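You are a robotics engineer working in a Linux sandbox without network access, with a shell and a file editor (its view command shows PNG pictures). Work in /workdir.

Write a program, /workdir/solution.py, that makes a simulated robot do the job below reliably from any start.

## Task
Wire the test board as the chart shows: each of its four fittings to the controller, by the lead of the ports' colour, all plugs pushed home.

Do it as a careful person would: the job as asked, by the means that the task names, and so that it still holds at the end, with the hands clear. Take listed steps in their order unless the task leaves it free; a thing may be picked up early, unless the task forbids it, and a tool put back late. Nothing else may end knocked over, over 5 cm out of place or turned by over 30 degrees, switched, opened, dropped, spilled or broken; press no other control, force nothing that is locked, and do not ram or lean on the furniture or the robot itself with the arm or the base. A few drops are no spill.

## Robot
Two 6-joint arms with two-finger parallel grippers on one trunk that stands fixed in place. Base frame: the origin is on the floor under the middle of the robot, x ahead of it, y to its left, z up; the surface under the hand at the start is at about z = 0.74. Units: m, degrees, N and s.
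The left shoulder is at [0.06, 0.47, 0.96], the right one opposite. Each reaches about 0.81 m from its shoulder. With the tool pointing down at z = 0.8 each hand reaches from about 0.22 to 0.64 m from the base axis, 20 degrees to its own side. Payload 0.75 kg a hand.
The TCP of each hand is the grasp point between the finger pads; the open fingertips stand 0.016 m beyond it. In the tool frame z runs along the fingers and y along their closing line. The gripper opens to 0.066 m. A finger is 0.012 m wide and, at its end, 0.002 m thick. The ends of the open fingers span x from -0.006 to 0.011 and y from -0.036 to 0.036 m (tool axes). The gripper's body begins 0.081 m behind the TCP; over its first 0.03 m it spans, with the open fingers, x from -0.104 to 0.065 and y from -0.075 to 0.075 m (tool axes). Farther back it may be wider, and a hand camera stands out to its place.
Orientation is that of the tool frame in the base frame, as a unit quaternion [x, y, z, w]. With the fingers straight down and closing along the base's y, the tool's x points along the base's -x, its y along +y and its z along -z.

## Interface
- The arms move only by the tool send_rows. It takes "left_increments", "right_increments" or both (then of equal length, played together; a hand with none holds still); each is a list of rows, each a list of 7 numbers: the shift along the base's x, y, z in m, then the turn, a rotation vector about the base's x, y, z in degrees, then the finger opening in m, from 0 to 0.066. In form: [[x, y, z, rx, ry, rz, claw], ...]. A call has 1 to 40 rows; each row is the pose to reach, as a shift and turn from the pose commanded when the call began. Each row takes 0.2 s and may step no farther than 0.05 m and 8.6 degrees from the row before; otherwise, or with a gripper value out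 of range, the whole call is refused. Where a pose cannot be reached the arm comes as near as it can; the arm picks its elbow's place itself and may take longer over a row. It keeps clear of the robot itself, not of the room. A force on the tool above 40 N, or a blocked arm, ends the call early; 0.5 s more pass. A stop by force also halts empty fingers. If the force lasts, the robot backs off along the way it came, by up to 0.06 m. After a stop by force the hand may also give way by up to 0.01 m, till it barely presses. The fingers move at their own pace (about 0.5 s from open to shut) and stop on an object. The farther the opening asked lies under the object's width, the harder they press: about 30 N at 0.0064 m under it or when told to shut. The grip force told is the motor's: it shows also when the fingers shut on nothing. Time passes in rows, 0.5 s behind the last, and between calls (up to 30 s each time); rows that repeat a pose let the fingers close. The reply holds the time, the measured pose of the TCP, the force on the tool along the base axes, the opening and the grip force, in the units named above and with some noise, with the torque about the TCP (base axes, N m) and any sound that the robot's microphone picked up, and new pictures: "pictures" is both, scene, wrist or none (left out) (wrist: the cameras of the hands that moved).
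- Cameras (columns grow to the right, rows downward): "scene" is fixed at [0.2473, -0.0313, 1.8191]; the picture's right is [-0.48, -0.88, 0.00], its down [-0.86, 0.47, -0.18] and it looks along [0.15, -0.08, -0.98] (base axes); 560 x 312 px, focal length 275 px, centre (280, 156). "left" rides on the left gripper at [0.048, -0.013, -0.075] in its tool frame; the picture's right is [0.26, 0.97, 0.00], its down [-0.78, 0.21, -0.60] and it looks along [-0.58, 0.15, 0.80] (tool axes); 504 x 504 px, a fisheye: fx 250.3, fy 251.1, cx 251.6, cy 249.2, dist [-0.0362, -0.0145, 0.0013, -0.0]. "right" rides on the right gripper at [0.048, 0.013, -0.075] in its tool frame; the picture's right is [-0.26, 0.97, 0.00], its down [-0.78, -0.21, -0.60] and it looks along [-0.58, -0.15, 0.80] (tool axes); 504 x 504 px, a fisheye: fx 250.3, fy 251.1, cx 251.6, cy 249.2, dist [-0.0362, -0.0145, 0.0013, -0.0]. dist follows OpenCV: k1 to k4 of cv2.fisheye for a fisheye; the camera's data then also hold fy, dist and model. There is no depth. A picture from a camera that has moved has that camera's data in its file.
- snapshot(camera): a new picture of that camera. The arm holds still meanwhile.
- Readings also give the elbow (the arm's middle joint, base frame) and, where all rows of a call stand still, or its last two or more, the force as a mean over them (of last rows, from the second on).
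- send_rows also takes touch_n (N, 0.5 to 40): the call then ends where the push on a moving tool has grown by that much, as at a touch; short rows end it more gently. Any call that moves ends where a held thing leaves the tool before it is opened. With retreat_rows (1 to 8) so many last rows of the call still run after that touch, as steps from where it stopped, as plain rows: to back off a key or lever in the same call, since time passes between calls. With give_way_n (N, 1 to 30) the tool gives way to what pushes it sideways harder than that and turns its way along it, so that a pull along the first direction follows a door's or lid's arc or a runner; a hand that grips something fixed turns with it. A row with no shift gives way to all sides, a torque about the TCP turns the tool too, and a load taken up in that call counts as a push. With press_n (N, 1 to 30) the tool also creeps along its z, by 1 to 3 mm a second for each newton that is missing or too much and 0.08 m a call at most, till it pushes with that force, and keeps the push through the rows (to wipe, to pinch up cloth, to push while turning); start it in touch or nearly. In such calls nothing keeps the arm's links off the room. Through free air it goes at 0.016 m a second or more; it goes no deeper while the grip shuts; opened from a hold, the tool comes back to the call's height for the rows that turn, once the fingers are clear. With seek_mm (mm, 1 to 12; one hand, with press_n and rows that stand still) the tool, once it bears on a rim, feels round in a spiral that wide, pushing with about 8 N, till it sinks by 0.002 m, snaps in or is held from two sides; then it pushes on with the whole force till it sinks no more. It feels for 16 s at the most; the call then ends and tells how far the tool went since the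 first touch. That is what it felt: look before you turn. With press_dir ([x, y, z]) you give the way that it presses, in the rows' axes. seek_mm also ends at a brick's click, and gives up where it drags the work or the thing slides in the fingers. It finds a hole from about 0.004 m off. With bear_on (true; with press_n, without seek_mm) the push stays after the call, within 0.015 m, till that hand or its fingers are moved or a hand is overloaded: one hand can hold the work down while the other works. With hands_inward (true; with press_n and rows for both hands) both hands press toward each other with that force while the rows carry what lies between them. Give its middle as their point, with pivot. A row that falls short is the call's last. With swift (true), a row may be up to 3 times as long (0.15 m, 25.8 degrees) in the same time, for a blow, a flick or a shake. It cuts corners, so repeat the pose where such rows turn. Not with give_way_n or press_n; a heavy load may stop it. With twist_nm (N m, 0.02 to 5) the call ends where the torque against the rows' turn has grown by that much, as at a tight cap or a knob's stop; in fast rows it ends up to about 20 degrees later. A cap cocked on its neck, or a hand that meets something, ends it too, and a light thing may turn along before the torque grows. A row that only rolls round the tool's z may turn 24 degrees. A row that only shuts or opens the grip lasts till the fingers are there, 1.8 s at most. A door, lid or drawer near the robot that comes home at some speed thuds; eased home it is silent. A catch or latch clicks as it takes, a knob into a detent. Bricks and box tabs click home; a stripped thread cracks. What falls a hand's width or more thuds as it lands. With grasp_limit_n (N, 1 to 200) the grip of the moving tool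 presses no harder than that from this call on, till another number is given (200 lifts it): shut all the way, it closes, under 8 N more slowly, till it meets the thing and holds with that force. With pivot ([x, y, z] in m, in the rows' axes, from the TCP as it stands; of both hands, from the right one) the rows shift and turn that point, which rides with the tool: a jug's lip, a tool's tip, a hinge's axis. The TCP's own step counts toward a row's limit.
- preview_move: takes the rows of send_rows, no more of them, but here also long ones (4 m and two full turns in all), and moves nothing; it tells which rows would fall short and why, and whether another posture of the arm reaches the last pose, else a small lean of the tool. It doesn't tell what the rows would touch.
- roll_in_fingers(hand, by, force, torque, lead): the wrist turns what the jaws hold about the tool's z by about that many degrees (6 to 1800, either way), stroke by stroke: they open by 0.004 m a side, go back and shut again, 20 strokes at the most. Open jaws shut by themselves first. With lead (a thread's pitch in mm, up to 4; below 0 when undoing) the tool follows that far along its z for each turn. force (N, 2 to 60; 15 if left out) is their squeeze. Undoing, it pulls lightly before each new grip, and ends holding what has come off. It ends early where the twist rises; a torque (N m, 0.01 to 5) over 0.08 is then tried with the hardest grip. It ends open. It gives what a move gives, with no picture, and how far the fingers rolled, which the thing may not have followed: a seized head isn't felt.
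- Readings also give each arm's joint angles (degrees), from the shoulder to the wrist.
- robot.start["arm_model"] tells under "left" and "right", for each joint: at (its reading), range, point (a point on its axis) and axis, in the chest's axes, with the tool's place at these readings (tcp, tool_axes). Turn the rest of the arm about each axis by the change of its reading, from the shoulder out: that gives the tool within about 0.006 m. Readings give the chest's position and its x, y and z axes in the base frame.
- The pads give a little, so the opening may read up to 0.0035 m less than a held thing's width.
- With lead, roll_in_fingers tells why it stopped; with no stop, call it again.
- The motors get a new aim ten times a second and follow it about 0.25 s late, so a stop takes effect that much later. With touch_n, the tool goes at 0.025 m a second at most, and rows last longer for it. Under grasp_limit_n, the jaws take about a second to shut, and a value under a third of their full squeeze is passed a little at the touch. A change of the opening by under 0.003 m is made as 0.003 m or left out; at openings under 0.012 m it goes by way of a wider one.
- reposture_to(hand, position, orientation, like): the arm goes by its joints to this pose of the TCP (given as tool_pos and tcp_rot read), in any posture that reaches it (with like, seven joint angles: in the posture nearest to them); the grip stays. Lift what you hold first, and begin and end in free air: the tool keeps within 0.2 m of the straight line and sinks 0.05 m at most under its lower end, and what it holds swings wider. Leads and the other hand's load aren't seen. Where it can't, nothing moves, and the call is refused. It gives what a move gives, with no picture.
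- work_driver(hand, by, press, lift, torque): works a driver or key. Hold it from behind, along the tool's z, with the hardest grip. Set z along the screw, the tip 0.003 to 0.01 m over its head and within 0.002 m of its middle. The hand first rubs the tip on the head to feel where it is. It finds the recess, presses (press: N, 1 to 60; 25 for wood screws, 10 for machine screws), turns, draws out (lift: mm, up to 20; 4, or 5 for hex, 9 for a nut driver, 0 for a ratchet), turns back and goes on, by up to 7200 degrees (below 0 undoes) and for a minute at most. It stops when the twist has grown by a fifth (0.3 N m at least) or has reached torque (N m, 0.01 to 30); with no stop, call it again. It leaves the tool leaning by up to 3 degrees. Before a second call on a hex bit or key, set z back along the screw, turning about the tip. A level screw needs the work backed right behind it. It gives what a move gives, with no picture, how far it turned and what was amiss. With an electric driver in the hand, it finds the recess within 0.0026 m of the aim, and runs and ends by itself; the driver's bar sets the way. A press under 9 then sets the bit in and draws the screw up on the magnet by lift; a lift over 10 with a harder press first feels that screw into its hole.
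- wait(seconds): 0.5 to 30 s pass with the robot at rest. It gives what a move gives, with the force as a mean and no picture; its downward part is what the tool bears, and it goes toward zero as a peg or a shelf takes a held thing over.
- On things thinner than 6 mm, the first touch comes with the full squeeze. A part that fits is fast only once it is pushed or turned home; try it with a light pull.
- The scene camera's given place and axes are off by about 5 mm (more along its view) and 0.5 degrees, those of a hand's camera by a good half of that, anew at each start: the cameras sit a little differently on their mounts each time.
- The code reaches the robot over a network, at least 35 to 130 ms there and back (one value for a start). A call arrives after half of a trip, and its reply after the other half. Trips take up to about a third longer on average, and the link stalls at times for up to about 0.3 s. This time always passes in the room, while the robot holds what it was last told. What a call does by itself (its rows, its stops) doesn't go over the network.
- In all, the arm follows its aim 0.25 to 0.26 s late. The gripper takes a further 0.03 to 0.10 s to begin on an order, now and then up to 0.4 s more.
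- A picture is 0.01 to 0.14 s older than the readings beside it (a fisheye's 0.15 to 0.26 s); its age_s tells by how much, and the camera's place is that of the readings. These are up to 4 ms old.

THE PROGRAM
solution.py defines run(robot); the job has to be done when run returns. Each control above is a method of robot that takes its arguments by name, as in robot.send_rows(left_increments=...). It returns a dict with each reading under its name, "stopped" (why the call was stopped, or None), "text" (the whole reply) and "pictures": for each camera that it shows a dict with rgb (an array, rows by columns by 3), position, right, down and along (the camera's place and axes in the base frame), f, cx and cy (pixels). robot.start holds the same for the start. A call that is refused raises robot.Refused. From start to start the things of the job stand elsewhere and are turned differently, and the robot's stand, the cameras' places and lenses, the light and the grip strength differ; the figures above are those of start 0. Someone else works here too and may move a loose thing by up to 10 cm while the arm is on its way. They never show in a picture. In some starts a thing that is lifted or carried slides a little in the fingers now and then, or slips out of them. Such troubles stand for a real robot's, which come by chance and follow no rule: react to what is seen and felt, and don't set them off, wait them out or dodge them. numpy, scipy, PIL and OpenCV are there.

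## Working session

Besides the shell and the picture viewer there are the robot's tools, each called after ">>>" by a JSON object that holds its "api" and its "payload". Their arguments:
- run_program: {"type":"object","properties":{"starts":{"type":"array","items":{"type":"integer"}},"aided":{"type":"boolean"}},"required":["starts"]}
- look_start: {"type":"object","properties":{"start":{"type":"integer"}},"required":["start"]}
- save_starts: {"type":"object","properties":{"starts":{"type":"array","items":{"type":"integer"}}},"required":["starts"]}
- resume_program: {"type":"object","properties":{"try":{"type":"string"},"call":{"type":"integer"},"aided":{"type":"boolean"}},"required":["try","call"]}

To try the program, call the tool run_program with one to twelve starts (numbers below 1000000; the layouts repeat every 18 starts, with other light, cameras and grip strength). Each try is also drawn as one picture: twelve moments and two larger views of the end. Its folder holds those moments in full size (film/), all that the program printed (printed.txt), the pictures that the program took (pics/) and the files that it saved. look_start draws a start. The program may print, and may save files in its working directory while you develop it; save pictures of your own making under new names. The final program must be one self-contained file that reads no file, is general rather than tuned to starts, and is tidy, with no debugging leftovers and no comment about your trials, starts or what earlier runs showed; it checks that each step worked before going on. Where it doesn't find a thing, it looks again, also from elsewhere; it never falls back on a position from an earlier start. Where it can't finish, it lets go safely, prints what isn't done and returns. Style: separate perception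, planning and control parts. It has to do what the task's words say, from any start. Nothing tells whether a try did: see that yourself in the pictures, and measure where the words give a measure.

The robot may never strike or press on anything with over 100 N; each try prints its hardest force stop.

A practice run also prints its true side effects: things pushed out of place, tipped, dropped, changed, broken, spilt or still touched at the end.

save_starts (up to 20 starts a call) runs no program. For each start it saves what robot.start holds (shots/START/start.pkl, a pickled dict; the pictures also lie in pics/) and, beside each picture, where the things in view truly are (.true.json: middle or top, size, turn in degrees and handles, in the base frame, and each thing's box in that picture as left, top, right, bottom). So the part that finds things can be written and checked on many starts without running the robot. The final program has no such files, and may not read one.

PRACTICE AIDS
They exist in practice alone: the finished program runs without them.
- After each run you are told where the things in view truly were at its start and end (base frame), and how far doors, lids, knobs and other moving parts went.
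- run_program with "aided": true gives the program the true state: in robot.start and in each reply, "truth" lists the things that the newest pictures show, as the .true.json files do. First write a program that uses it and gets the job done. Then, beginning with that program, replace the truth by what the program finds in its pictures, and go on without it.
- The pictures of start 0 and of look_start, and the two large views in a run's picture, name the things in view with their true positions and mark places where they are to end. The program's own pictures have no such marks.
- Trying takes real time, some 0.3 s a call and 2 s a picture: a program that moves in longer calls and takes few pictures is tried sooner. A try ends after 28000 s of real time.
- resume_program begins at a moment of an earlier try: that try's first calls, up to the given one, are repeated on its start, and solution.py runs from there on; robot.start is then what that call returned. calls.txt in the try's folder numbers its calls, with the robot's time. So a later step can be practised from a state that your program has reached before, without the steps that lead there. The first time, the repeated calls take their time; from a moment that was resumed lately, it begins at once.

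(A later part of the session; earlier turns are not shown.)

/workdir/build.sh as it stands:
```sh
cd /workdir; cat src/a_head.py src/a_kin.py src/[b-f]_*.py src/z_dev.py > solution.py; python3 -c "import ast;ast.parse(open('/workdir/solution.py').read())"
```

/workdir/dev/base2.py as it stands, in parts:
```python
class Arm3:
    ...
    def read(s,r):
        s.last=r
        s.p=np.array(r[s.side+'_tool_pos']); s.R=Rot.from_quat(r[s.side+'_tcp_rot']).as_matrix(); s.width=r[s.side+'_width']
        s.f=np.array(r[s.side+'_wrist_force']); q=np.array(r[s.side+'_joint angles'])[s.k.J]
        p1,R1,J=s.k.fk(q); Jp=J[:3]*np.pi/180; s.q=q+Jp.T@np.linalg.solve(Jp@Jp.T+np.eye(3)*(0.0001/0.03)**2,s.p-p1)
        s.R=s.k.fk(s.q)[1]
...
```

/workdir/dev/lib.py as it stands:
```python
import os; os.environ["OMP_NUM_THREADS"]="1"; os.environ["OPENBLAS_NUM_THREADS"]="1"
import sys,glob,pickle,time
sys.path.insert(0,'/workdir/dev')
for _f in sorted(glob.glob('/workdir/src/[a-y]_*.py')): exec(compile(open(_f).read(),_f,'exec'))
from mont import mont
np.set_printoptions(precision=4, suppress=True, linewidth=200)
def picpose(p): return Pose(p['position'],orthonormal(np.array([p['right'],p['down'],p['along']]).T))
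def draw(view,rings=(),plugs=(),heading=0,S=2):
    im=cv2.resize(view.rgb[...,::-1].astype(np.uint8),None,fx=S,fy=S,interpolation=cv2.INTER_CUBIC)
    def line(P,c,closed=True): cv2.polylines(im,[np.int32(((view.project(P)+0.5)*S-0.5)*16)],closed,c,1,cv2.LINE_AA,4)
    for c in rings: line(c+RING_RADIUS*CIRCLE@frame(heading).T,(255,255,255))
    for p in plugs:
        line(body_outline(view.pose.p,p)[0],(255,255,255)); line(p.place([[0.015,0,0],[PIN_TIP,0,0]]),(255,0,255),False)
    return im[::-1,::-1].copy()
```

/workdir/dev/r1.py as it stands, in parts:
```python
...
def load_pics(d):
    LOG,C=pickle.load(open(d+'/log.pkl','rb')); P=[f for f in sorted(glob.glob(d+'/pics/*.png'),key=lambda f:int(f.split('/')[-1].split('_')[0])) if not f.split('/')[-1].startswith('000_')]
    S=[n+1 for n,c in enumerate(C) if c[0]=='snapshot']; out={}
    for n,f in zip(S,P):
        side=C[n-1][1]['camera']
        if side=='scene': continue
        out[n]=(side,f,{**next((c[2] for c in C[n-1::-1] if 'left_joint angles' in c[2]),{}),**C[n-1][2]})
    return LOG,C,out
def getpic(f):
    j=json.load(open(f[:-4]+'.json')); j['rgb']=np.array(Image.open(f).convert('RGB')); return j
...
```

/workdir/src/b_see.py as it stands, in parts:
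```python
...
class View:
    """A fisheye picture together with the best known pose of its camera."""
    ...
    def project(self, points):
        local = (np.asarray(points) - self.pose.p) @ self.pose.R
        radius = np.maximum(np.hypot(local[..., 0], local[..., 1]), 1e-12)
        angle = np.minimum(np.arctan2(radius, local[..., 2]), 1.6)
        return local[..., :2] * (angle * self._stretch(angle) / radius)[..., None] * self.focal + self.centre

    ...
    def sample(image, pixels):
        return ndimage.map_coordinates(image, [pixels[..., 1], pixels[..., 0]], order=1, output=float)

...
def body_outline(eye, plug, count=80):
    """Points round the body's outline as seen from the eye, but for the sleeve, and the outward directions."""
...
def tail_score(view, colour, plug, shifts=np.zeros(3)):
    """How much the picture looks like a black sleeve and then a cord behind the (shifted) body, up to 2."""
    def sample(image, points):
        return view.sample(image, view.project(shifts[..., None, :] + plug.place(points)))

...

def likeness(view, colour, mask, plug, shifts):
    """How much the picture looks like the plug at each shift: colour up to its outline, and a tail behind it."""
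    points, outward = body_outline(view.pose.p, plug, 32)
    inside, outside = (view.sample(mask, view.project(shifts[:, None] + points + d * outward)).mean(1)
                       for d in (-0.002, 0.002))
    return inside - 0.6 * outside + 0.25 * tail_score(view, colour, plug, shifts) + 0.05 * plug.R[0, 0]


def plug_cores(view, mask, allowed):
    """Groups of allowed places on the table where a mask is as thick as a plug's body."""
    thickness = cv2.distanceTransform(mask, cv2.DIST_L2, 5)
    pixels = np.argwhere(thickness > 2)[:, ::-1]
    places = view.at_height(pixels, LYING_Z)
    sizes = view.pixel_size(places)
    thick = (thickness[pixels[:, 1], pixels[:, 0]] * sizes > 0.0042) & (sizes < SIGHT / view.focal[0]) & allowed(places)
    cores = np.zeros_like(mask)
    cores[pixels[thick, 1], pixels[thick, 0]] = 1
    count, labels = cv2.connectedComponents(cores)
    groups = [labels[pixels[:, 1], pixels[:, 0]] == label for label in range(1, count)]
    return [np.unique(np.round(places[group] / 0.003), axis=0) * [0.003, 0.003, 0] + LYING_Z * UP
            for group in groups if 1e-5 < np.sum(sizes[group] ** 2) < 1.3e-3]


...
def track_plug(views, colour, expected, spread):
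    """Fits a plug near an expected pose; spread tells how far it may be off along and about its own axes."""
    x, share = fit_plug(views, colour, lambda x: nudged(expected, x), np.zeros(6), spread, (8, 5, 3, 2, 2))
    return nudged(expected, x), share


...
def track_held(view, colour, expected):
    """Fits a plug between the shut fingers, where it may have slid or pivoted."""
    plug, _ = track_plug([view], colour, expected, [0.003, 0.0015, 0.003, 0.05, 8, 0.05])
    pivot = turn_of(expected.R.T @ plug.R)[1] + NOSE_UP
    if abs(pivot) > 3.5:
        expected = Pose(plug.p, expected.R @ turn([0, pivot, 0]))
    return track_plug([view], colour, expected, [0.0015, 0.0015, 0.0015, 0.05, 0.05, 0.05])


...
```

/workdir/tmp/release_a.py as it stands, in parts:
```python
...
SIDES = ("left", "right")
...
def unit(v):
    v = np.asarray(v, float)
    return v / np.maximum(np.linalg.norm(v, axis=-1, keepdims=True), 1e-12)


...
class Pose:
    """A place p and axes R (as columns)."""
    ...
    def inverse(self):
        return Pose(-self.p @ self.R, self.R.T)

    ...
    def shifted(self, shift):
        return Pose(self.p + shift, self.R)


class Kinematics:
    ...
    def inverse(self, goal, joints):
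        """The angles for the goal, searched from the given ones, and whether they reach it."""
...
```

View /workdir/tmp/a.png

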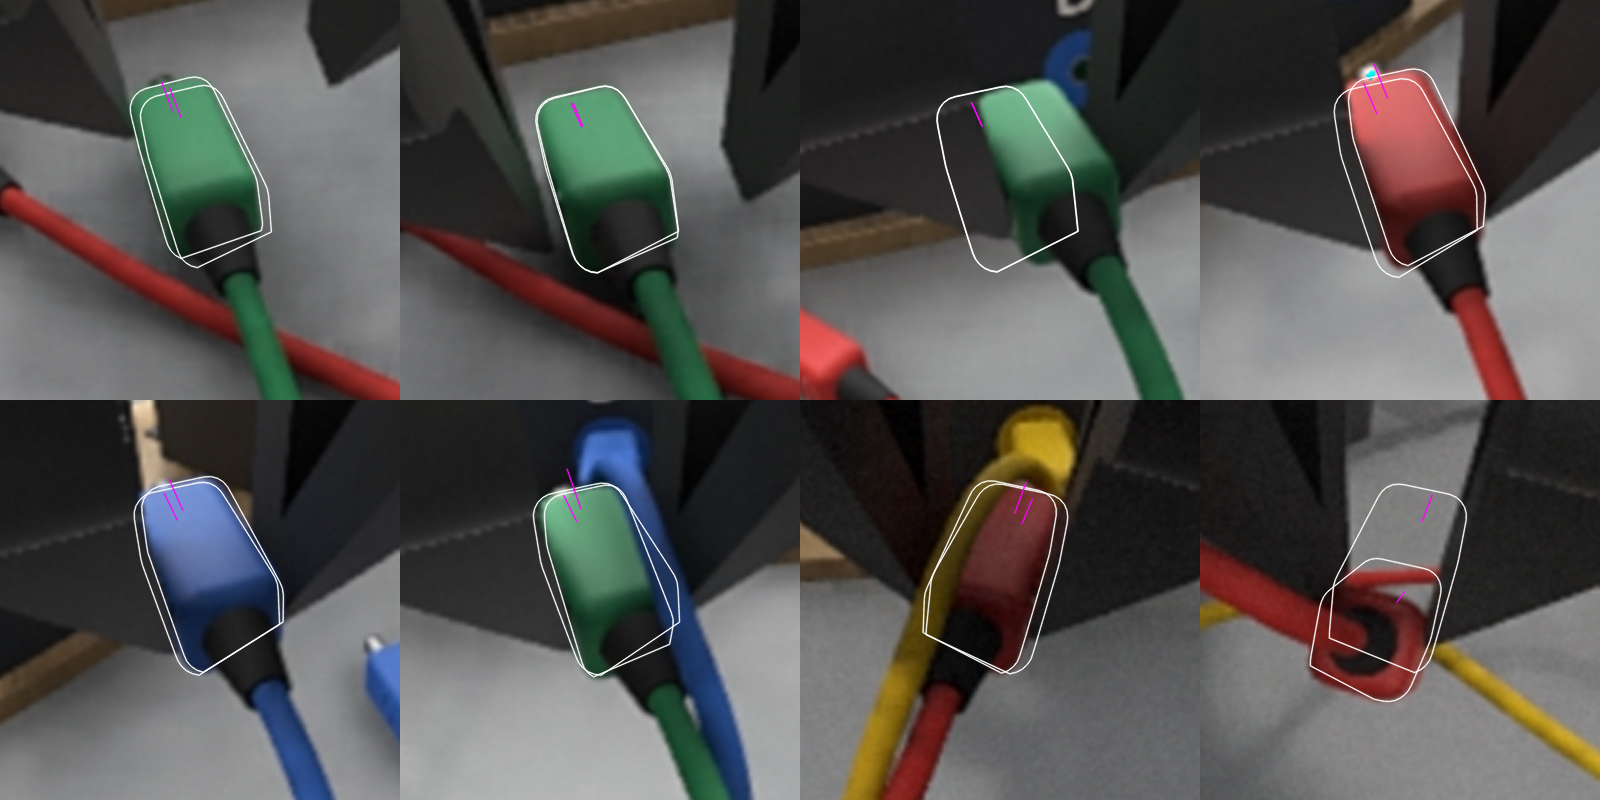

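```bash
cd /workdir; cat > dev/h6.py <<'E'
from r1 import *
import collections
rng=np.random.default_rng(0)
G=np.array([[x,y,0] for x in np.arange(-0.008,0.0081,0.002) for y in np.arange(-0.0075,0.0076,0.0015)])
def coarse(view,colour,expected):
    shifts=G@expected.R.T
    points,outward=body_outline(view.pose.p,expected,32)
    inside,outside=(view.sample(view.masks[colour],view.project(shifts[:,None]+points+d*outward)).mean(1) for d in(-0.002,0.002))
    return expected.shifted(shifts[np.argmax(inside-outside-10*np.linalg.norm(G,axis=1))])
R=collections.defaultdict(list)
for d in sorted(sum([glob.glob('runs/'+r+'*') for r in sys.argv[1:]],[])):
    LOG,C,P=load_pics(d)
    for e in LOG:
        if e['tag']!='inhand': continue
        v=View(getpic(P[e['n']][1]),Pose(*e['cam'])); prior=Pose(*e['prior']); c=e['colour']
        ref,s0=track_held(v,c,prior); p,s=track_held(v,c,coarse(v,c,prior))
        if s0<0.55 or s<0.55: print(d[5:],e['n'],round(s0,2),round(s,2),((p.p-prior.p)*1000).round(1)); continue
        R['same'].append((s-s0,np.linalg.norm(p.p-ref.p)*1000))
        for k in range(2):
            off=prior.shifted(unit(rng.normal(size=3))*0.006)
            for name,q in(('old',off),('new',coarse(v,c,off))):
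                p,s=track_held(v,c,q); R[name].append((s-s0,np.linalg.norm(p.p-ref.p)*1000))
for k,a in R.items():
    a=np.array(a); print(k,len(a),'dshare mean %.3f bad %.3f'%(a[:,0].mean(),(a[:,0]<-0.2).mean()),'dev',np.percentile(a[:,1],[50,90,99,100]).round(1))
E
python3 dev/h6.py 037 025_start3 026_start5; python3 dev/s.py 025 39 | cut -c1-200 | sed -E 's/KNOT@[0-9]+/K/g'
```

```text
037_start100 40 0.0 0.72 [ 3.  -7.3 -2.6]
037_start100 363 0.48 0.48 [ 11.7   0.8 -10.5]
037_start100 383 0.44 0.44 [ 14.5  -0.3 -10.9]
037_start100 705 0.54 0.54 [-6.1 -0.7  4.2]
037_start100 725 0.52 0.52 [-3.4  0.1  2.8]
037_start219 459 0.44 0.44 [ 6.3  0.7 -4.9]
037_start219 497 0.4 0.39 [ -4.4   1.  -12.9]
same 292 dshare mean 0.000 bad 0.000 dev [ 0.   0.   0.4 18.1]
old 584 dshare mean -0.086 bad 0.122 dev [ 0.   5.9 10.3 18.1]
new 584 dshare mean -0.001 bad 0.002 dev [ 0.   0.2  2.5 18.1]
025_start39 436 K(gb 0 0 0 0) 
  24 g446,2,21>78 r30 c2~ LAY@36([0.419, -0.02, 0.747] -0.896) h 
  44 b430,-152,-12>29 r30 c2 +15 b:-0.2 
  78 r455,160,-16>403 l25 c2 +12 r:0.4 h 
  115 r415,174,-56>126 l20 c3~ LAY@126([0.422, 0.228, 0.747] -1.113) h 
  134 y445,292,-12>176 l20 c2 +15 y:-0.9 
  168 y483,360,16>292 l25 c1 +15 y:0.8 
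  200 g464,-54,19>-198 r30 c3~ LAY@214([0.359, -0.208, 0.747] -1.134) h? h 
  224 g361,-214,-19>-198 r25 c0 +12 g:-0.7 
  259 b297,-220,-95>-88 r25 c0 +15 b:-1.3 
  294 r476,170,-13>127 l25 c0 DRAW@298(red 10.0 4.5 0.064 20) CORDW@304(0.005) LAY@305([0.442, 0.228, 0.747] -1.093) h 
  313 r428,212,-30>127 l20 c2 +12 r:-2.1 
  346 g442,-13,33>77 l25 c6 +15 g:-1.3 r:0.4 y:0.6 y:1.4 AGAIN@401(yellow 0.002 21 ) y:0.5 r:-2.0 g:-1.1 b:-0.6 b:-1.2 g:-1.0 b:-0.6 b:-1.3 g:-0.6 r:0.6 y:0.6 y:0.2 r:-2.3 g:-1.1 END@436(8 ) ## 
```

```bash
cd /workdir; python3 - <<'E'
p='/workdir/src/b_see.py'; s=open(p).read()
def rep(a,b):
    global s
    assert s.count(a)==1,(s.count(a),a)
    s=s.replace(a,b)
a=s.index('def likeness'); b=s.index('def plug_cores')
s=s[:a]+'''def filling(view, mask, plug, shifts):
    """For each shift of the plug, how much of its outline has the mask just inside it, and how much just outside."""
    points, outward = body_outline(view.pose.p, plug, 32)
    return [view.sample(mask, view.project(shifts[:, None] + points + d * outward)).mean(1) for d in (-0.002, 0.002)]


def likeness(view, colour, mask, plug, shifts):
    """How much the picture looks like the plug at each shift: colour up to its outline, and a tail behind it."""
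    inside, outside = filling(view, mask, plug, shifts)
    return inside - 0.6 * outside + 0.25 * tail_score(view, colour, plug, shifts) + 0.05 * plug.R[0, 0]


'''+s[b:]
rep('''    plug, _ = track_plug([view], colour, expected, [0.003, 0.0015, 0.003, 0.05, 8, 0.05])
''','''    shifts = np.array([[x, y, 0] for x in np.linspace(-0.008, 0.008, 9) for y in np.linspace(-0.0075, 0.0075, 11)])
    shifts = shifts @ expected.R.T
    inside, outside = filling(view, view.masks[colour], expected, shifts)
    expected = expected.shifted(shifts[np.argmax(inside - outside - 10 * np.linalg.norm(shifts, axis=1))])
    plug, _ = track_plug([view], colour, expected, [0.003, 0.0015, 0.003, 0.05, 8, 0.05])
''')
open(p,'w').write(s)
E
sh build.sh; cat > dev/h7.py <<'E'
from r1 import *
# spread of the camera-offset estimate: first map vs last map; in-hand minus lying estimate
A=[];H=[]
for d in sorted(sum([glob.glob('runs/'+r+'*') for r in sys.argv[1:]],[])):
    LOG,C=pickle.load(open(d+'/log.pkl','rb')); M=[e for e in LOG if e['tag']=='map']
    for s in SIDES:
        a,b=M[0]['errors'][s][6:9]*1000,M[-1]['errors'][s][6:9]*1000
        h=[(Pose(*e['tool']).inverse()@Pose(*e['plug'])).p*1000 for e in LOG if e['tag']=='inhand' and e['side']==s and e['a'][0]>0.6]
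        dv=[e['a'][1] for p,e in zip(LOG,LOG[1:]) if e['tag']=='inhand' and p['tag']=='held' and e['side']==s and e['a'][0]>0.6]
        pv=[e['a'][2][1] for p,e in zip(LOG,LOG[1:]) if e['tag']=='inhand' and p['tag']=='held' and e['side']==s and e['a'][0]>0.6]
        A.append(np.r_[a,b]); H.append(np.r_[np.median(h,0),np.median(dv,0),np.mean(np.abs(pv)>3)])
        if np.abs(H[-1][[1,3,4,5]]).max()>2.2 or H[-1][-1]>0.3: print(d[5:],s[0],A[-1].round(1),H[-1].round(1))
A=np.array(A);H=np.array(H);print(len(A),A.mean(0),A.std(0),(A[:,3:]-A[:,:3]).std(0));print(H.mean(0),H.std(0))
E
python3 dev/h7.py 024 025 026 027 037
```

```text
025_start36 l [ 4.2 -1.7 -5.6  4.4 -0.1 -6.6] [ 0.7  3.1 12.6 -0.8  3.1  0.6  0. ]
025_start39 l [ 2.3  0.1 -0.8  2.4  0.1 -1.1] [-0.4  1.  14.1  2.1  1.2  0.   0.3]
026_start54 l [ 2.9 -1.3 -4.4  2.  -2.6 -6.2] [ 0.8  2.6 12.8  0.1  2.6 -0.   0.2]
027_start69 r [-0.1 -0.2 -0.1  1.3 -0.4  0.9] [-1.  -3.4 14.6  1.8 -2.9 -0.4  1. ]
037_start100 r [-1.6  1.1 -2.   4.2  3.8 -5.5] [-3.1 -1.8 16.4  4.2 -1.7 -2.7  0.9]
037_start105 r [-0.1  0.5 -0.   1.3  3.3 -0.1] [-1.4  0.5 16.8  0.4  0.7  0.4  0.4]
74 [ 0.3179  0.2281 -0.0416  0.7533  0.2991 -0.1873] [1.6187 1.2797 2.7579 1.7643 1.9925 3.5267] [1.3446 1.4022 1.3368]
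[-0.7193  0.5423 12.6187  0.5331  0.5615  0.1189  0.1014] [0.9555 0.9593 1.1979 0.6648 0.9574 0.4986 0.1757]
```

```bash
cd /workdir && ls && ls src dev && cat build.sh && wc -l src/*.py solution.py && ls -d runs/* 2>/dev/null | tail -5; ls | tail -30
```

```text
build.sh
dev
pics
release.py
runs
shots
solution.py
src
start0
tmp
dev:
base0.py
base1.py
base2.py
c.py
d1.py
d2.py
e1.py
f1.py
h1.py
h2.py
h3.py
h4.py
h5.py
h6.py
h7.py
inject.py
kin0.py
l1.py
lib.py
m.py
m1.py
mkresume.py
mm.py
mont.py
p.py
p1.py
p2.py
p3.py
q.py
q1.py
r1.py
r2.py
r3.py
r4.py
r5.py
r6.py
r7.py
s.py
t1.py
t2.py
t3.py
t4.py
t5.py
t6.py
t7.py
t8.py
u1.py
u2.py
u3.py
u4.py
u5.py
u6.py
u7.py
u8.py
v1.py
v2.py
v3.py
v4.py
vis0.py
w1.py
w2.py
w3.py
w4.py
w5.py
w6.py
x_push.py
x_stiff.py

src:
a_head.py
a_kin.py
b_see.py
c_cal.py
d_plan.py
e_arm.py
f_job.py
z_dev.py
cd /workdir; cat src/a_head.py src/a_kin.py src/[b-f]_*.py src/z_dev.py > solution.py; python3 -c "import ast;ast.parse(open('/workdir/solution.py').read())"
   120 src/a_head.py
    36 src/a_kin.py
   453 src/b_see.py
   140 src/c_cal.py
   421 src/d_plan.py
   131 src/e_arm.py
   522 src/f_job.py
    42 src/z_dev.py
  1865 solution.py
  3730 total
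runs/037_start100
runs/037_start105
runs/037_start219
runs/037_start226
runs/037_start257
build.sh
dev
pics
release.py
runs
shots
solution.py
src
start0
tmp
```

```bash
cd /workdir && cat src/a_head.py src/a_kin.py src/b_see.py
```

```text
"""Wires the test board: each lead joins the two ports of its colour.

The hand cameras find the ports and the plugs; the ports' rings also serve to measure the errors of the arms.
One plug at a time is then taken, measured in the fingers, lined up with its port and pushed until it snaps in.
Plugs are moved aside first where cords would cover them or wind round each other. At the end all are inspected.

The parts, in order: geometry, perception, planning, control, and the job that ties them together.
Lengths are in metres and angles in degrees.
"""
import contextlib
import functools
import itertools

import cv2
import numpy as np
from scipy import ndimage, sparse
from scipy.sparse import csgraph
from scipy.spatial.transform import Rotation

COLOURS = ("yellow", "red", "green", "blue")
SIDES = ("left", "right")

# Sizes of the parts. A plug's frame lies in the middle of its coloured body, x toward the pin.
TABLE_Z = 0.74
PORT_Z = TABLE_Z + 0.039
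RING_RADIUS = 0.01035
BODY_HALF = np.array([0.015, 0.007, 0.0072])
BODY_ROUND = 0.0034
SLEEVE = np.array([[-0.016, 0.005], [-0.019, 0.0045], [-0.022, 0.004], [-0.025, 0.0032], [-0.029, 0.0022]])  # x, radius
PIN_TIP = 0.0245
PIN_LENGTH = 0.009
CORD_LENGTH, CORD_RADIUS = 0.39, 0.0022
FITTINGS_TOP = TABLE_Z + 0.125
LYING_Z = TABLE_Z + 0.007

UP = np.array([0.0, 0.0, 1.0])
TOOL_DOWN = np.diag([-1.0, 1.0, -1.0])


# ---------------------------------------------------------------- geometry

def unit(v):
    v = np.asarray(v, float)
    return v / np.maximum(np.linalg.norm(v, axis=-1, keepdims=True), 1e-12)


def turn(vector):
    """Rotation matrix of a rotation vector in degrees."""
    v = np.radians(np.asarray(vector, float))
    angle = np.sqrt(v @ v)
    if angle < 1e-12:
        return np.eye(3)
    x, y, z = v / angle
    cross = np.array([[0, -z, y], [z, 0, -x], [-y, x, 0]])
    return np.eye(3) + np.sin(angle) * cross + (1 - np.cos(angle)) * cross @ cross


def turn_of(matrix):
    """Rotation vector, in degrees, of a rotation matrix."""
    return Rotation.from_matrix(matrix).as_rotvec(degrees=True)


def frame(heading, pitch=0.0, roll=0.0):
    """Axes turned by heading, rolled about their x, and with that x then raised by pitch."""
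    return turn([0, 0, heading]) @ turn([roll, 0, 0]) @ turn([0, -pitch, 0])


def heading_of(direction):
    return np.degrees(np.arctan2(direction[1], direction[0]))


def wrap(angle):
    return (angle + 180) % 360 - 180


def turn_between(one, other):
    """By how much two poses point different ways, seen from above."""
    return abs(wrap(heading_of(one.R[:, 0]) - heading_of(other.R[:, 0])))


def orthonormal(matrix):
    u, _, vt = np.linalg.svd(np.asarray(matrix, float))
    return u @ vt


def length_of(line):
    return np.linalg.norm(np.diff(line, axis=-2), axis=-1).sum(-1)


def crossings(one, other):
    """Where two lines of points cross, seen from above: the places along each, counted in points, and the signs."""

    def cross(u, v):
        return u[..., 0] * v[..., 1] - u[..., 1] * v[..., 0]

    steps, other_steps, apart = np.diff(one, axis=0)[:, None], np.diff(other, axis=0), other[:-1] - one[:-1, None]
    area = cross(steps, other_steps) + 1e-15
    t, u = cross(apart, other_steps) / area, cross(apart, steps) / area
    i, j = np.nonzero((t >= 0) & (t < 1) & (u >= 0) & (u < 1))
    return i + t[i, j], j + u[i, j], np.sign(area[i, j]).astype(int)


class Pose:
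    """A place p and axes R (as columns)."""

    def __init__(self, p, R):
        self.p, self.R = np.array(p, float), np.array(R, float)

    def __matmul__(self, other):
        return Pose(self.p + self.R @ other.p, self.R @ other.R)

    def inverse(self):
        return Pose(-self.p @ self.R, self.R.T)

    def place(self, points):
        return self.p + np.asarray(points, float) @ self.R.T

    def shifted(self, shift):
        return Pose(self.p + shift, self.R)


class Kinematics:
    """One arm's chain of six joints; angles in degrees."""

    def __init__(self, start, side):
        model = start["arm_model"][side]
        chest = Pose(start["chest position"], np.array(start["chest axes"]).T)
        self.used = [i for i, axis in enumerate(model["axis"]) if any(axis)]
        self.zero = np.array(model["at"])[self.used]
        self.low, self.high = np.array(model["range"])[self.used].T
        self.points = chest.place(np.array(model["point"])[self.used])
        self.axes = unit(np.array(model["axis"])[self.used] @ chest.R.T)
        self.tool = chest @ Pose(model["tcp"], orthonormal(np.array(model["tool_axes"]).T))

    def forward(self, joints):
        """The tool's pose, and how it shifts (m) and turns (rad) per radian of each joint."""
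        p, R = np.zeros(3), np.eye(3)
        axes, points = np.empty((6, 3)), np.empty((6, 3))
        for i, angle in enumerate(joints - self.zero):
            axes[i], points[i] = R @ self.axes[i], p + R @ self.points[i]
            R = R @ turn(self.axes[i] * angle)
            p = points[i] - R @ self.points[i]
        tool = Pose(p, R) @ self.tool
        return tool, np.vstack([np.cross(axes, tool.p - points).T, axes.T])

    def inverse(self, goal, joints):
        """The angles for the goal, searched from the given ones, and whether they reach it."""
        for _ in range(25):
            tool, slope = self.forward(joints)
            error = np.r_[goal.p - tool.p, np.radians(turn_of(goal.R @ tool.R.T))]
            if np.abs(error).max() < 1e-5:
                return joints, True
            step = np.linalg.solve(slope.T @ slope + 1e-6 * np.eye(6), slope.T @ error)
            joints = np.clip(joints + np.degrees(step) * min(1, 0.4 / np.abs(step).max()), self.low, self.high)
        return joints, False


# ---------------------------------------------------------------- perception: pictures

HUE = {"red": (1, 12), "yellow": (48, 9), "green": (143, 22), "blue": (221, 14)}  # middle, half width
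GLARE_HUE = {"yellow": (57, 10), "blue": (200, 21)}  # the same where the picture is overexposed
LEAST_SATURATION = {"red": 0.32, "yellow": 0.4, "green": 0.2, "blue": 0.3}
CHROMA = {"red": (1, -0.5, -0.5), "yellow": (0.5, 0.5, -1), "green": (-1, 1, 0), "blue": (-1, 0, 1)}


def white_balanced(rgb):
    """The picture without its colour cast; most of what it shows is grey."""
    pixels = rgb[::4, ::4].reshape(-1, 3).astype(np.float32)
    pixels = np.vstack([pixels[(pixels.min(1) > 50) & (pixels.max(1) < 245)], np.ones((1, 3), np.float32)])
    return rgb / np.clip(np.median(pixels / pixels.mean(1, keepdims=True), axis=0), 0.8, 1.2)


class View:
    """A fisheye picture together with the best known pose of its camera."""

    def __init__(self, picture, pose):
        self.pose = pose
        self.rgb = white_balanced(picture["rgb"])
        self.focal = np.array([picture["f"], picture["fy"]])
        self.centre = np.array([picture["cx"], picture["cy"]])
        self.dist = np.array(picture["dist"])
        self.last = np.array(self.rgb.shape[1::-1]) - 1
        self.hsv = cv2.cvtColor(cv2.GaussianBlur(self.rgb, (0, 0), 0.8) / 255, cv2.COLOR_RGB2HSV)
        glare = ndimage.maximum_filter(picture["rgb"].max(-1), 3) > 245
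        for colour, (middle, width) in GLARE_HUE.items():
            self.hsv[glare & (np.abs(self.hsv[..., 0] - middle) < width), 0] = HUE[colour][0]
        self.value = np.ascontiguousarray(self.hsv[..., 2])
        self.masks = {c: self._mask(c) for c in COLOURS}
        self.tints = self.rgb - self.rgb.mean(-1, keepdims=True)
        self.chroma = {c: cv2.GaussianBlur(self.rgb @ np.float32(CHROMA[c]), (0, 0), 0.6) for c in COLOURS}

    def _mask(self, colour):
        hue, saturation, value = np.moveaxis(self.hsv, -1, 0)
        middle, width = HUE[colour]
        mask = (np.abs(wrap(hue - middle)) < width) & (saturation > LEAST_SATURATION[colour])
        return (mask & (saturation * value > 0.05)).astype(np.uint8)

    def tint(self, points):
        """How the colour seen at the points differs from grey."""
        pixels = self.project(points)
        return np.stack([self.sample(self.tints[..., k], pixels) for k in range(3)], -1)

    def pure_tint(self, colour):
        """The usual tint of things of a colour in this picture."""
        return np.median(self.tints[self.masks[colour] > 0], axis=0) if self.masks[colour].any() else np.ones(3)

    def other_colours(self, colour):
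        return np.max([mask for other, mask in self.masks.items() if other != colour], axis=0)

    def _stretch(self, angle):
        return 1 + np.polyval(np.r_[self.dist[::-1], 0], angle ** 2)

    def project(self, points):
        local = (np.asarray(points) - self.pose.p) @ self.pose.R
        radius = np.maximum(np.hypot(local[..., 0], local[..., 1]), 1e-12)
        angle = np.minimum(np.arctan2(radius, local[..., 2]), 1.6)
        return local[..., :2] * (angle * self._stretch(angle) / radius)[..., None] * self.focal + self.centre

    def rays(self, pixels):
        flat = (np.asarray(pixels, float) - self.centre) / self.focal
        radius = np.maximum(np.linalg.norm(flat, axis=-1), 1e-12)
        angle = radius
        for _ in range(8):
            angle = radius / self._stretch(angle)
        local = np.concatenate([flat * (np.sin(angle) / radius)[..., None], np.cos(angle)[..., None]], -1)
        return local @ self.pose.R.T

    def at_height(self, pixels, z):
        """Where the pixels' rays come down to the height z."""
        rays = self.rays(pixels)
        return self.pose.p + rays * ((z - self.pose.p[2]) / np.minimum(rays[..., 2], -1e-3))[..., None]

    def pixel_size(self, points):
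        return np.linalg.norm(points - self.pose.p, axis=-1) / self.focal[0]

    def shows(self, points):
        pixels = self.project(points)
        return np.linalg.norm(pixels - self.centre, axis=-1) < self.centre.min()

    @staticmethod
    def sample(image, pixels):
        return ndimage.map_coordinates(image, [pixels[..., 1], pixels[..., 0]], order=1, output=float)

    def edges(self, colour, inner, outer, reach):
        """Finds where the colour ends near an outline, given as points on it and just outside it.

        Returns the rays through the edge points, and which of them are clear edges.
        """
        pixels = self.project(inner)
        normals = unit(self.project(outer) - pixels)
        steps = np.arange(-reach - 3, reach + 3.01, 0.5)
        profile = self.sample(self.chroma[colour], pixels[:, None] + steps[:, None] * normals[:, None])
        fall = profile[:, 4:-8] - profile[:, 8:-4]
        best = np.argmax(fall * (1 - 0.3 * (steps[6:-6] / reach) ** 2), axis=1)
        window = np.take_along_axis(profile, best[:, None] + np.arange(13), axis=1)
        high, low = window[:, :3].mean(1), window[:, -3:].mean(1)
        share = np.clip((window - low[:, None]) / np.maximum(high - low, 1e-3)[:, None], -0.1, 1.1)
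        offset = steps[best] + 0.25 * (share[:, 1:] + share[:, :-1]).sum(1)
        found = pixels + offset[:, None] * normals
        hue = self.hsv[..., 0][tuple(np.clip(np.round(found - 2 * normals).astype(int), 0, self.last).T[::-1])]
        coloured = np.abs(wrap(hue - HUE[colour][0])) < 1.3 * HUE[colour][1]
        return self.rays(found), coloured & (high > 7) & (low < 0.5 * high)


def jacobian(function, x, steps):
    """The function's value, and its change for a whole step in each variable."""
    value = function(x)
    return value, np.array([function(x + 1e-4 * step) - value for step in np.diag(steps)]).T * 1e4


def robust_fit(misfit, start, spread, scales=(3, 1.5, 0.7, 0.5)):
    """Least squares that keeps near the start and, by ever finer scales, ignores outliers among the misfits."""
    spread = np.broadcast_to(spread, len(start))
    x = np.zeros(len(start))
    for scale in scales:
        error, slope = jacobian(misfit, start + x * spread, spread)
        step = np.zeros_like(x)
        for _ in range(3):
            weighted = slope.T / (scale ** 2 + (error + slope @ step) ** 2)
            step = -np.linalg.solve(weighted @ slope + np.eye(len(x)), weighted @ error + x)
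        x += step
    return start + x * spread


# ---------------------------------------------------------------- perception: ports

BLOOM = 0.3  # pixels by which a colour spreads onto black
CIRCLE = np.array([[0, np.cos(a), np.sin(a)] for a in np.radians(np.arange(0, 360, 5))])


def fit_ring(view, colour, centre, heading, spread=0.02, rim=CIRCLE):
    """Fits a port's ring to the picture. Returns its centre and the share of its rim that agrees."""
    axes = frame(heading)
    spokes = rim @ axes.T
    share = 0.0
    for reach in (4, 2, 2):
        rays, clear = view.edges(colour, centre + RING_RADIUS * spokes, centre + 1.05 * RING_RADIUS * spokes, reach)
        if clear.sum() < 15:
            return centre, 0.0
        rays = rays[clear]

        def misfit(x):
            hits = view.pose.p + rays * (((x - view.pose.p) @ axes[:, 0]) / (rays @ axes[:, 0]))[:, None]
            return (np.linalg.norm(hits - x, axis=1) - RING_RADIUS) / view.pixel_size(x) - BLOOM

        centre = robust_fit(misfit, centre, spread, (reach / 2, 0.7, 0.5))
        share = np.sum(np.abs(misfit(centre)) < 0.8) / len(rim)
    return centre, share


def find_rings(view, heading):
    """All the free ports that the picture shows whole, as (colour, centre)."""
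    found = []
    spokes = CIRCLE @ frame(heading).T
    for colour in COLOURS:
        count, labels, stats, _ = cv2.connectedComponentsWithStats(view.masks[colour])
        for label in range(1, count):
            if stats[label, cv2.CC_STAT_AREA] < 40:
                continue
            rays = view.rays(np.argwhere(labels == label)[:, ::-1])
            middle = unit(rays.mean(0))
            longest = np.sqrt(np.linalg.eigvalsh(np.cov(rays.T))[-1])
            centre = view.pose.p + middle * 0.56 * RING_RADIUS / longest
            if abs(centre[2] - PORT_Z) > 0.07 or middle @ frame(heading)[:, 0] < 0.45:
                continue
            centre, share = fit_ring(view, colour, centre, heading)
            if share < 0.85:
                continue
            hole, band, face = (view.project(centre + r * spokes) for r in (0.001, 0.0075, 0.0145))
            chroma = view.chroma[colour]
            strength = np.median(view.sample(chroma, band))
            hollow = view.sample(chroma, hole).mean() < 0.7 * strength
            on_black = np.median(view.sample(view.value, face)) < 0.7 * np.median(view.sample(view.value, band))
            if hollow and on_black and np.percentile(view.sample(chroma, face), 80) < 0.35 * strength:
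                found.append((colour, centre))
    return found


# ---------------------------------------------------------------- perception: plugs

SIGHT = 0.33  # how far from the camera plugs are looked for
FADE = 0.25  # pixels by which a plug's colour ends inside its outline
NOSE_UP = 1.4  # degrees by which shading makes a held plug look raised at its nose
CORNERS = np.array(list(itertools.product((-1.0, 1.0), repeat=3)))
BOX_EDGES = np.array([(i, j) for i in range(8) for j in range(i) if np.sum(CORNERS[i] != CORNERS[j]) == 1])
AXIS_CROSS = np.cross(np.eye(3)[:, None], np.eye(3)).reshape(3, 9)


def body_clearance(eye, rays, plug):
    """How far each ray passes outside the plug's body, a rounded box (below zero: through it)."""
    half = BODY_HALF - BODY_ROUND
    rays, centre = rays @ plug.R, (plug.p - eye) @ plug.R
    sides = unit((rays @ AXIS_CROSS).reshape(-1, 3, 3))
    depth = (np.abs(sides @ centre) - np.abs(sides) @ half).max(1)
    corners = centre + CORNERS * half
    across = corners - (rays @ corners.T)[..., None] * rays[:, None]
    begin = across[:, BOX_EDGES[:, 0]]
    along = across[:, BOX_EDGES[:, 1]] - begin
    t = np.clip(-(begin * along).sum(-1) / np.maximum((along * along).sum(-1), 1e-14), 0, 1)
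    gap = np.linalg.norm(begin + t[..., None] * along, axis=-1).min(1)
    return np.where(depth < 0, depth, gap) - BODY_ROUND


def body_outline(eye, plug, count=80):
    """Points round the body's outline as seen from the eye, but for the sleeve, and the outward directions."""
    distance = np.linalg.norm(plug.p - eye)
    sight = (plug.p - eye) / distance
    first = unit(np.cross(sight, [0.3, 0.9, 0.1]))
    plane = np.array([first, np.cross(sight, first)])
    balls = plug.place(CORNERS * (BODY_HALF - BODY_ROUND))[:, None] + BODY_ROUND * CIRCLE[::3, 1:] @ plane
    balls = balls.reshape(-1, 3) - eye
    flat = (balls @ plane.T) * (distance / (balls @ sight))[:, None]
    hull = flat[cv2.convexHull(np.float32(flat * 1000), returnPoints=False)[:, 0]]
    hull = np.vstack([hull, hull[:1]])
    run = np.r_[0, np.cumsum(np.linalg.norm(np.diff(hull, axis=0), axis=1))]
    stops = np.linspace(0, run[-1], count, endpoint=False)
    points = np.c_[np.interp(stops, run, hull[:, 0]), np.interp(stops, run, hull[:, 1])]
    tangent = unit(np.roll(points, -1, 0) - np.roll(points, 1, 0))
    outward = np.c_[tangent[:, 1], -tangent[:, 0]]
    outward *= np.sign(np.sum(outward * points))
    points = plug.p + points @ plane
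    rays = unit(points - eye)
    sleeve = plug.place(SLEEVE[:, :1] * [1, 0, 0]) - eye
    gaps = np.linalg.norm(sleeve - (rays @ sleeve.T)[..., None] * rays[:, None], axis=-1) - SLEEVE[:, 1]
    bare = gaps.min(1) > 0.0007
    return points[bare], outward[bare] @ plane


def fit_plug(views, colour, pose_of, start, spread, reaches):
    """Fits the body of a plug whose pose is pose_of(x). Returns x and the share of its outlines that agrees."""
    x, spread, share = np.array(start, float), np.array(spread, float), 0.0
    for reach in reaches:
        outlines = [body_outline(view.pose.p, pose_of(x)) for view in views]
        edges = [view.edges(colour, points, points + 0.0005 * outward, reach)
                 for view, (points, outward) in zip(views, outlines)]
        if any(clear.sum() < 15 for _, clear in edges):
            return x, 0.0

        def misfit(guess):
            plug = pose_of(guess)
            return np.concatenate([body_clearance(view.pose.p, rays[clear], plug) / view.pixel_size(plug.p) + FADE
                                   for view, (rays, clear) in zip(views, edges)])

        x = robust_fit(misfit, x, spread, (reach / 2, 0.7, 0.5))
        share = np.sum(np.abs(misfit(x)) < 0.9) / sum(len(points) for points, _ in outlines)
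    return x, share


def lying_pose(x):
    return Pose(x[:3], frame(x[3]))


def tail_score(view, colour, plug, shifts=np.zeros(3)):
    """How much the picture looks like a black sleeve and then a cord behind the (shifted) body, up to 2."""

    def sample(image, points):
        return view.sample(image, view.project(shifts[..., None, :] + plug.place(points)))

    sleeve = [sample(view.value, [[-x - d, y, z] for d in (0, 0.002) for y in (-0.001, 0.001)]).mean(-1)
              for x, z in ((0.02, 0.001), (0.018, 0.004))]
    beside = sample(view.value, [[x, y, -0.007] for x in (-0.035, 0.035) for y in (-0.016, 0.016)])
    cord = [sample(view.masks[colour], [[-x, y, -0.002] for y in np.arange(-0.006, 0.0061, 0.0015)]).max(-1)
            for x in (0.031, 0.035, 0.039)]
    return 1 - np.min(sleeve, axis=0) / np.maximum(beside.max(-1), 0.05) + np.mean(cord, axis=0)


def filling(view, mask, plug, shifts):
    """For each shift of the plug, how much of its outline has the mask just inside it, and how much just outside."""
    points, outward = body_outline(view.pose.p, plug, 32)
    return [view.sample(mask, view.project(shifts[:, None] + points + d * outward)).mean(1) for d in (-0.002, 0.002)]


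def likeness(view, colour, mask, plug, shifts):
    """How much the picture looks like the plug at each shift: colour up to its outline, and a tail behind it."""
    inside, outside = filling(view, mask, plug, shifts)
    return inside - 0.6 * outside + 0.25 * tail_score(view, colour, plug, shifts) + 0.05 * plug.R[0, 0]


def plug_cores(view, mask, allowed):
    """Groups of allowed places on the table where a mask is as thick as a plug's body."""
    thickness = cv2.distanceTransform(mask, cv2.DIST_L2, 5)
    pixels = np.argwhere(thickness > 2)[:, ::-1]
    places = view.at_height(pixels, LYING_Z)
    sizes = view.pixel_size(places)
    thick = (thickness[pixels[:, 1], pixels[:, 0]] * sizes > 0.0042) & (sizes < SIGHT / view.focal[0]) & allowed(places)
    cores = np.zeros_like(mask)
    cores[pixels[thick, 1], pixels[thick, 0]] = 1
    count, labels = cv2.connectedComponents(cores)
    groups = [labels[pixels[:, 1], pixels[:, 0]] == label for label in range(1, count)]
    return [np.unique(np.round(places[group] / 0.003), axis=0) * [0.003, 0.003, 0] + LYING_Z * UP
            for group in groups if 1e-5 < np.sum(sizes[group] ** 2) < 1.3e-3]


def find_plugs(view, colour, allowed):
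    """The poses of the plugs of a colour that lie on the allowed places, also side by side or under a cord."""
    gaps = cv2.morphologyEx(view.masks[colour], cv2.MORPH_CLOSE, np.ones((13, 13)))
    mask = view.masks[colour] | gaps & cv2.dilate(view.other_colours(colour), np.ones((5, 5)))
    found = []
    for places in plug_cores(view, mask, allowed):
        for _ in range(2):
            for plug in found:
                places = places[np.any(np.abs(plug.inverse().place(places)) > [0.025, 0.011, 1], axis=1)]
            if not len(places):
                break
            middle, headings = places.mean(0), np.arange(-180, 180, 12.0)
            scores = np.array([likeness(view, colour, mask, Pose(middle, frame(h)), places - middle) for h in headings])
            heading, place = np.unravel_index(np.argmax(scores), scores.shape)
            if scores.max() < 0.8:
                break
            x, share = fit_plug([view], colour, lying_pose, [*places[place], headings[heading]],
                                [0.008, 0.008, 0.008, 12], (5, 3, 2, 2))
            plug = lying_pose(x)
            doubt = 0.004 + 12 * view.pixel_size(plug.p)
            whole = view.shows(plug.place(CORNERS * BODY_HALF)).all()
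            if share < 0.4 or not whole or not -2 * doubt < x[2] - LYING_Z < 0.05 or tail_score(view, colour, plug) < 1:
                break
            if x[2] < LYING_Z + doubt:
                plug = Pose(view.at_height(view.project(plug.p), LYING_Z), plug.R)
            if all(np.linalg.norm(plug.p - other.p) > 0.01 for other in found):
                found.append(plug)
    return found


def nudged(plug, x):
    """The plug shifted by x[:3] and turned by x[3:], along its own axes."""
    return plug @ Pose(x[:3], turn(x[3:]))


def track_plug(views, colour, expected, spread):
    """Fits a plug near an expected pose; spread tells how far it may be off along and about its own axes."""
    x, share = fit_plug(views, colour, lambda x: nudged(expected, x), np.zeros(6), spread, (8, 5, 3, 2, 2))
    return nudged(expected, x), share


def track_propped(views, colour, rough):
    """Fits a plug that may be raised, tilted and rolled, from a rough pose that was found in the first picture."""
    pixel, heading = views[0].project(rough.p), heading_of(rough.R[:, 0])
    starts = [Pose(views[0].at_height(pixel, LYING_Z + height), frame(heading, 0, roll))
              for height in (0.003, 0.01, 0.018, 0.028) for roll in (0, 45)]
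    return max((track_plug(views, colour, start, [0.003] * 3 + [8] * 3) for start in starts), key=lambda fit: fit[1])


def track_held(view, colour, expected):
    """Fits a plug between the shut fingers, where it may have slid or pivoted."""
    shifts = np.array([[x, y, 0] for x in np.linspace(-0.008, 0.008, 9) for y in np.linspace(-0.0075, 0.0075, 11)])
    shifts = shifts @ expected.R.T
    inside, outside = filling(view, view.masks[colour], expected, shifts)
    expected = expected.shifted(shifts[np.argmax(inside - outside - 10 * np.linalg.norm(shifts, axis=1))])
    plug, _ = track_plug([view], colour, expected, [0.003, 0.0015, 0.003, 0.05, 8, 0.05])
    pivot = turn_of(expected.R.T @ plug.R)[1] + NOSE_UP
    if abs(pivot) > 3.5:
        expected = Pose(plug.p, expected.R @ turn([0, pivot, 0]))
    return track_plug([view], colour, expected, [0.0015, 0.0015, 0.0015, 0.05, 0.05, 0.05])


def plug_standout(view, colour, seat):
    """How far a plug stands out of its port, from the ring's top to where its sleeve begins. None: no plug is seen."""
    face = seat.place([PIN_TIP - PIN_LENGTH, 0, 0])
    heading = heading_of(seat.R[:, 0])
    centre, share = fit_ring(view, colour, face, heading, [0.0004, 0.003, 0.003], CIRCLE[CIRCLE[:, 2] > -0.1])
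    seat = Pose(seat.p + (centre - face) * (share > 0.5), frame(heading))
    body = view.project(seat.place([[x, y, 0.007] for x in np.linspace(-0.012, 0, 7) for y in (-0.003, 0, 0.003)]))
    if view.sample(view.masks[colour], body).mean() < 0.5:
        return None
    out = np.arange(-0.005, 0.011, 0.0001)
    strip = seat.place([[[SLEEVE[0, 0] - d, y, SLEEVE[0, 1]] for y in (-0.001, 0, 0.001)] for d in out])
    profile = view.sample(view.chroma[colour], view.project(strip)).mean(1)
    return out[np.argmin(ndimage.gaussian_filter1d(profile, 5, order=1))]



# ---------------------------------------------------------------- perception: cords

CELL = 0.002  # of the grid on which a cord is followed


def cheapest_way(costs, first, last):
    """The cells along the way through a grid that has the least sum of costs."""
    index = np.arange(costs.size).reshape(costs.shape)
    pairs = [(index[:, :-1], index[:, 1:], 1), (index[:-1], index[1:], 1),
             (index[:-1, :-1], index[1:, 1:], 1.41), (index[:-1, 1:], index[1:, :-1], 1.41)]
    begins, ends, lengths = (np.concatenate([np.broadcast_to(pair[k], pair[0].shape).ravel() for pair in pairs])
                             for k in range(3))
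    graph = sparse.csr_matrix((lengths * (costs.flat[begins] + costs.flat[ends]), (begins, ends)), (costs.size,) * 2)
    before = csgraph.dijkstra(graph, directed=False, indices=index[tuple(last)], return_predecessors=True)[1]
    way = [index[tuple(first)]]
    while before[way[-1]] >= 0:
        way.append(before[way[-1]])
    return np.column_stack(np.unravel_index(way, costs.shape))


def trace_lead(view, colour, ends):
    """Points along a lead from one plug to the other, as if it lay flat on the table. None: it is not seen."""
    noses, tails = (view.at_height(view.project([end.place([x, 0, 0]) for end in ends]), LYING_Z) for x in (0, -0.03))
    corner = tails.min(0) - [0.24, 0.2, 0]
    size = ((tails.max(0) + [0.1, 0.2, 0] - corner) / CELL).astype(int)[:2]
    grid = corner + CELL * np.dstack([*np.indices(size), np.zeros(size)])
    tints, pure = view.tint(grid), view.pure_tint(colour)
    own = np.clip(tints @ pure / (pure @ pure), 0, 1) * (unit(tints) @ unit(pure) > 0.8)
    hidden = ndimage.maximum_filter(view.sample(view.other_colours(colour), view.project(grid)), 3)
    costs = np.where(view.shows(grid), 1 / (own ** 2 + 0.05 * hidden + 0.004), 8)
    cells = tuple(cheapest_way(costs, *np.round((tails - corner) / CELL).astype(int)[:, :2]).T)
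    if np.sum(own[cells] > 0.2) * CELL < 0.5 * CORD_LENGTH:
        return None
    cord = ndimage.gaussian_filter1d(grid[cells], 2, axis=0, mode="nearest")
    return np.vstack([noses[0], cord[::3], noses[1]])


def first_on_top(view, colours, cords):
    """For each crossing of two traced cords, whether the first one lies over the second."""
    steps = crossings(*cords)[0][:, None] + [-0.15, 0, 0.15]
    points = np.dstack([np.interp(steps, np.arange(len(values)), values) for values in cords[0].T])
    seen = view.tint(points).mean(1)
    shares = seen @ np.linalg.pinv([view.pure_tint(colour) for colour in colours])
    return shares[:, 0] > shares[:, 1]


def trace_cord(view, colour, plug):
    """Holds along the cord behind a lying plug: poses as of a plug on the table there, with x toward the real one."""
    across = np.arange(-0.005, 0.0051, 0.0005)
    places, heading, lost = [plug.place([-0.022, 0, 0]), plug.place([-0.028, 0, 0])], heading_of(plug.R[:, 0]), 0
    holds = []
    while len(holds) < 14 and lost < 3:
        ahead = Pose(places[-1], frame(heading)) @ Pose([-0.006, 0, 0], np.eye(3))
        seen = view.sample(view.masks[colour], view.project(ahead.place([[0, y, -0.003] for y in across])))
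        lost = 0 if seen.sum() > 3 and view.shows(ahead.p) else lost + 1
        places.append(ahead.p if lost else ahead.place([0, seen @ across / seen.sum(), 0]))
        heading = heading_of(places[-3] - places[-1])
        if not lost:
            holds.append(Pose([*places[-1][:2], LYING_Z], frame(heading)))
    return holds


def clutter(view, colour, hold, own, reach):
    """The share of the fingers' room at a hold, out to reach on either side, that other cords and plugs take.

    own is the half width of what is to be gripped.
    """
    room = np.array([[x, y, 0] for x in np.linspace(-0.013, 0.007, 11) for y in np.linspace(-reach, reach, 21)])
    pixels = view.project(hold.place(room))
    beside = view.sample(view.masks[colour], pixels) * (np.abs(room[:, 1]) > own + 0.004)
    return np.maximum(view.sample(view.other_colours(colour), pixels), beside).mean()


def cord_over(view, colour, plug):
    """Whether another lead's cord lies across a plug's body in the picture."""
    pixels = view.project(plug.place([[x, y, 0.004] for x in np.linspace(-0.012, 0.012, 13)
                                      for y in np.linspace(-0.004, 0.004, 5)]))
    return view.sample(view.other_colours(colour), pixels).mean() > 0.1
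```

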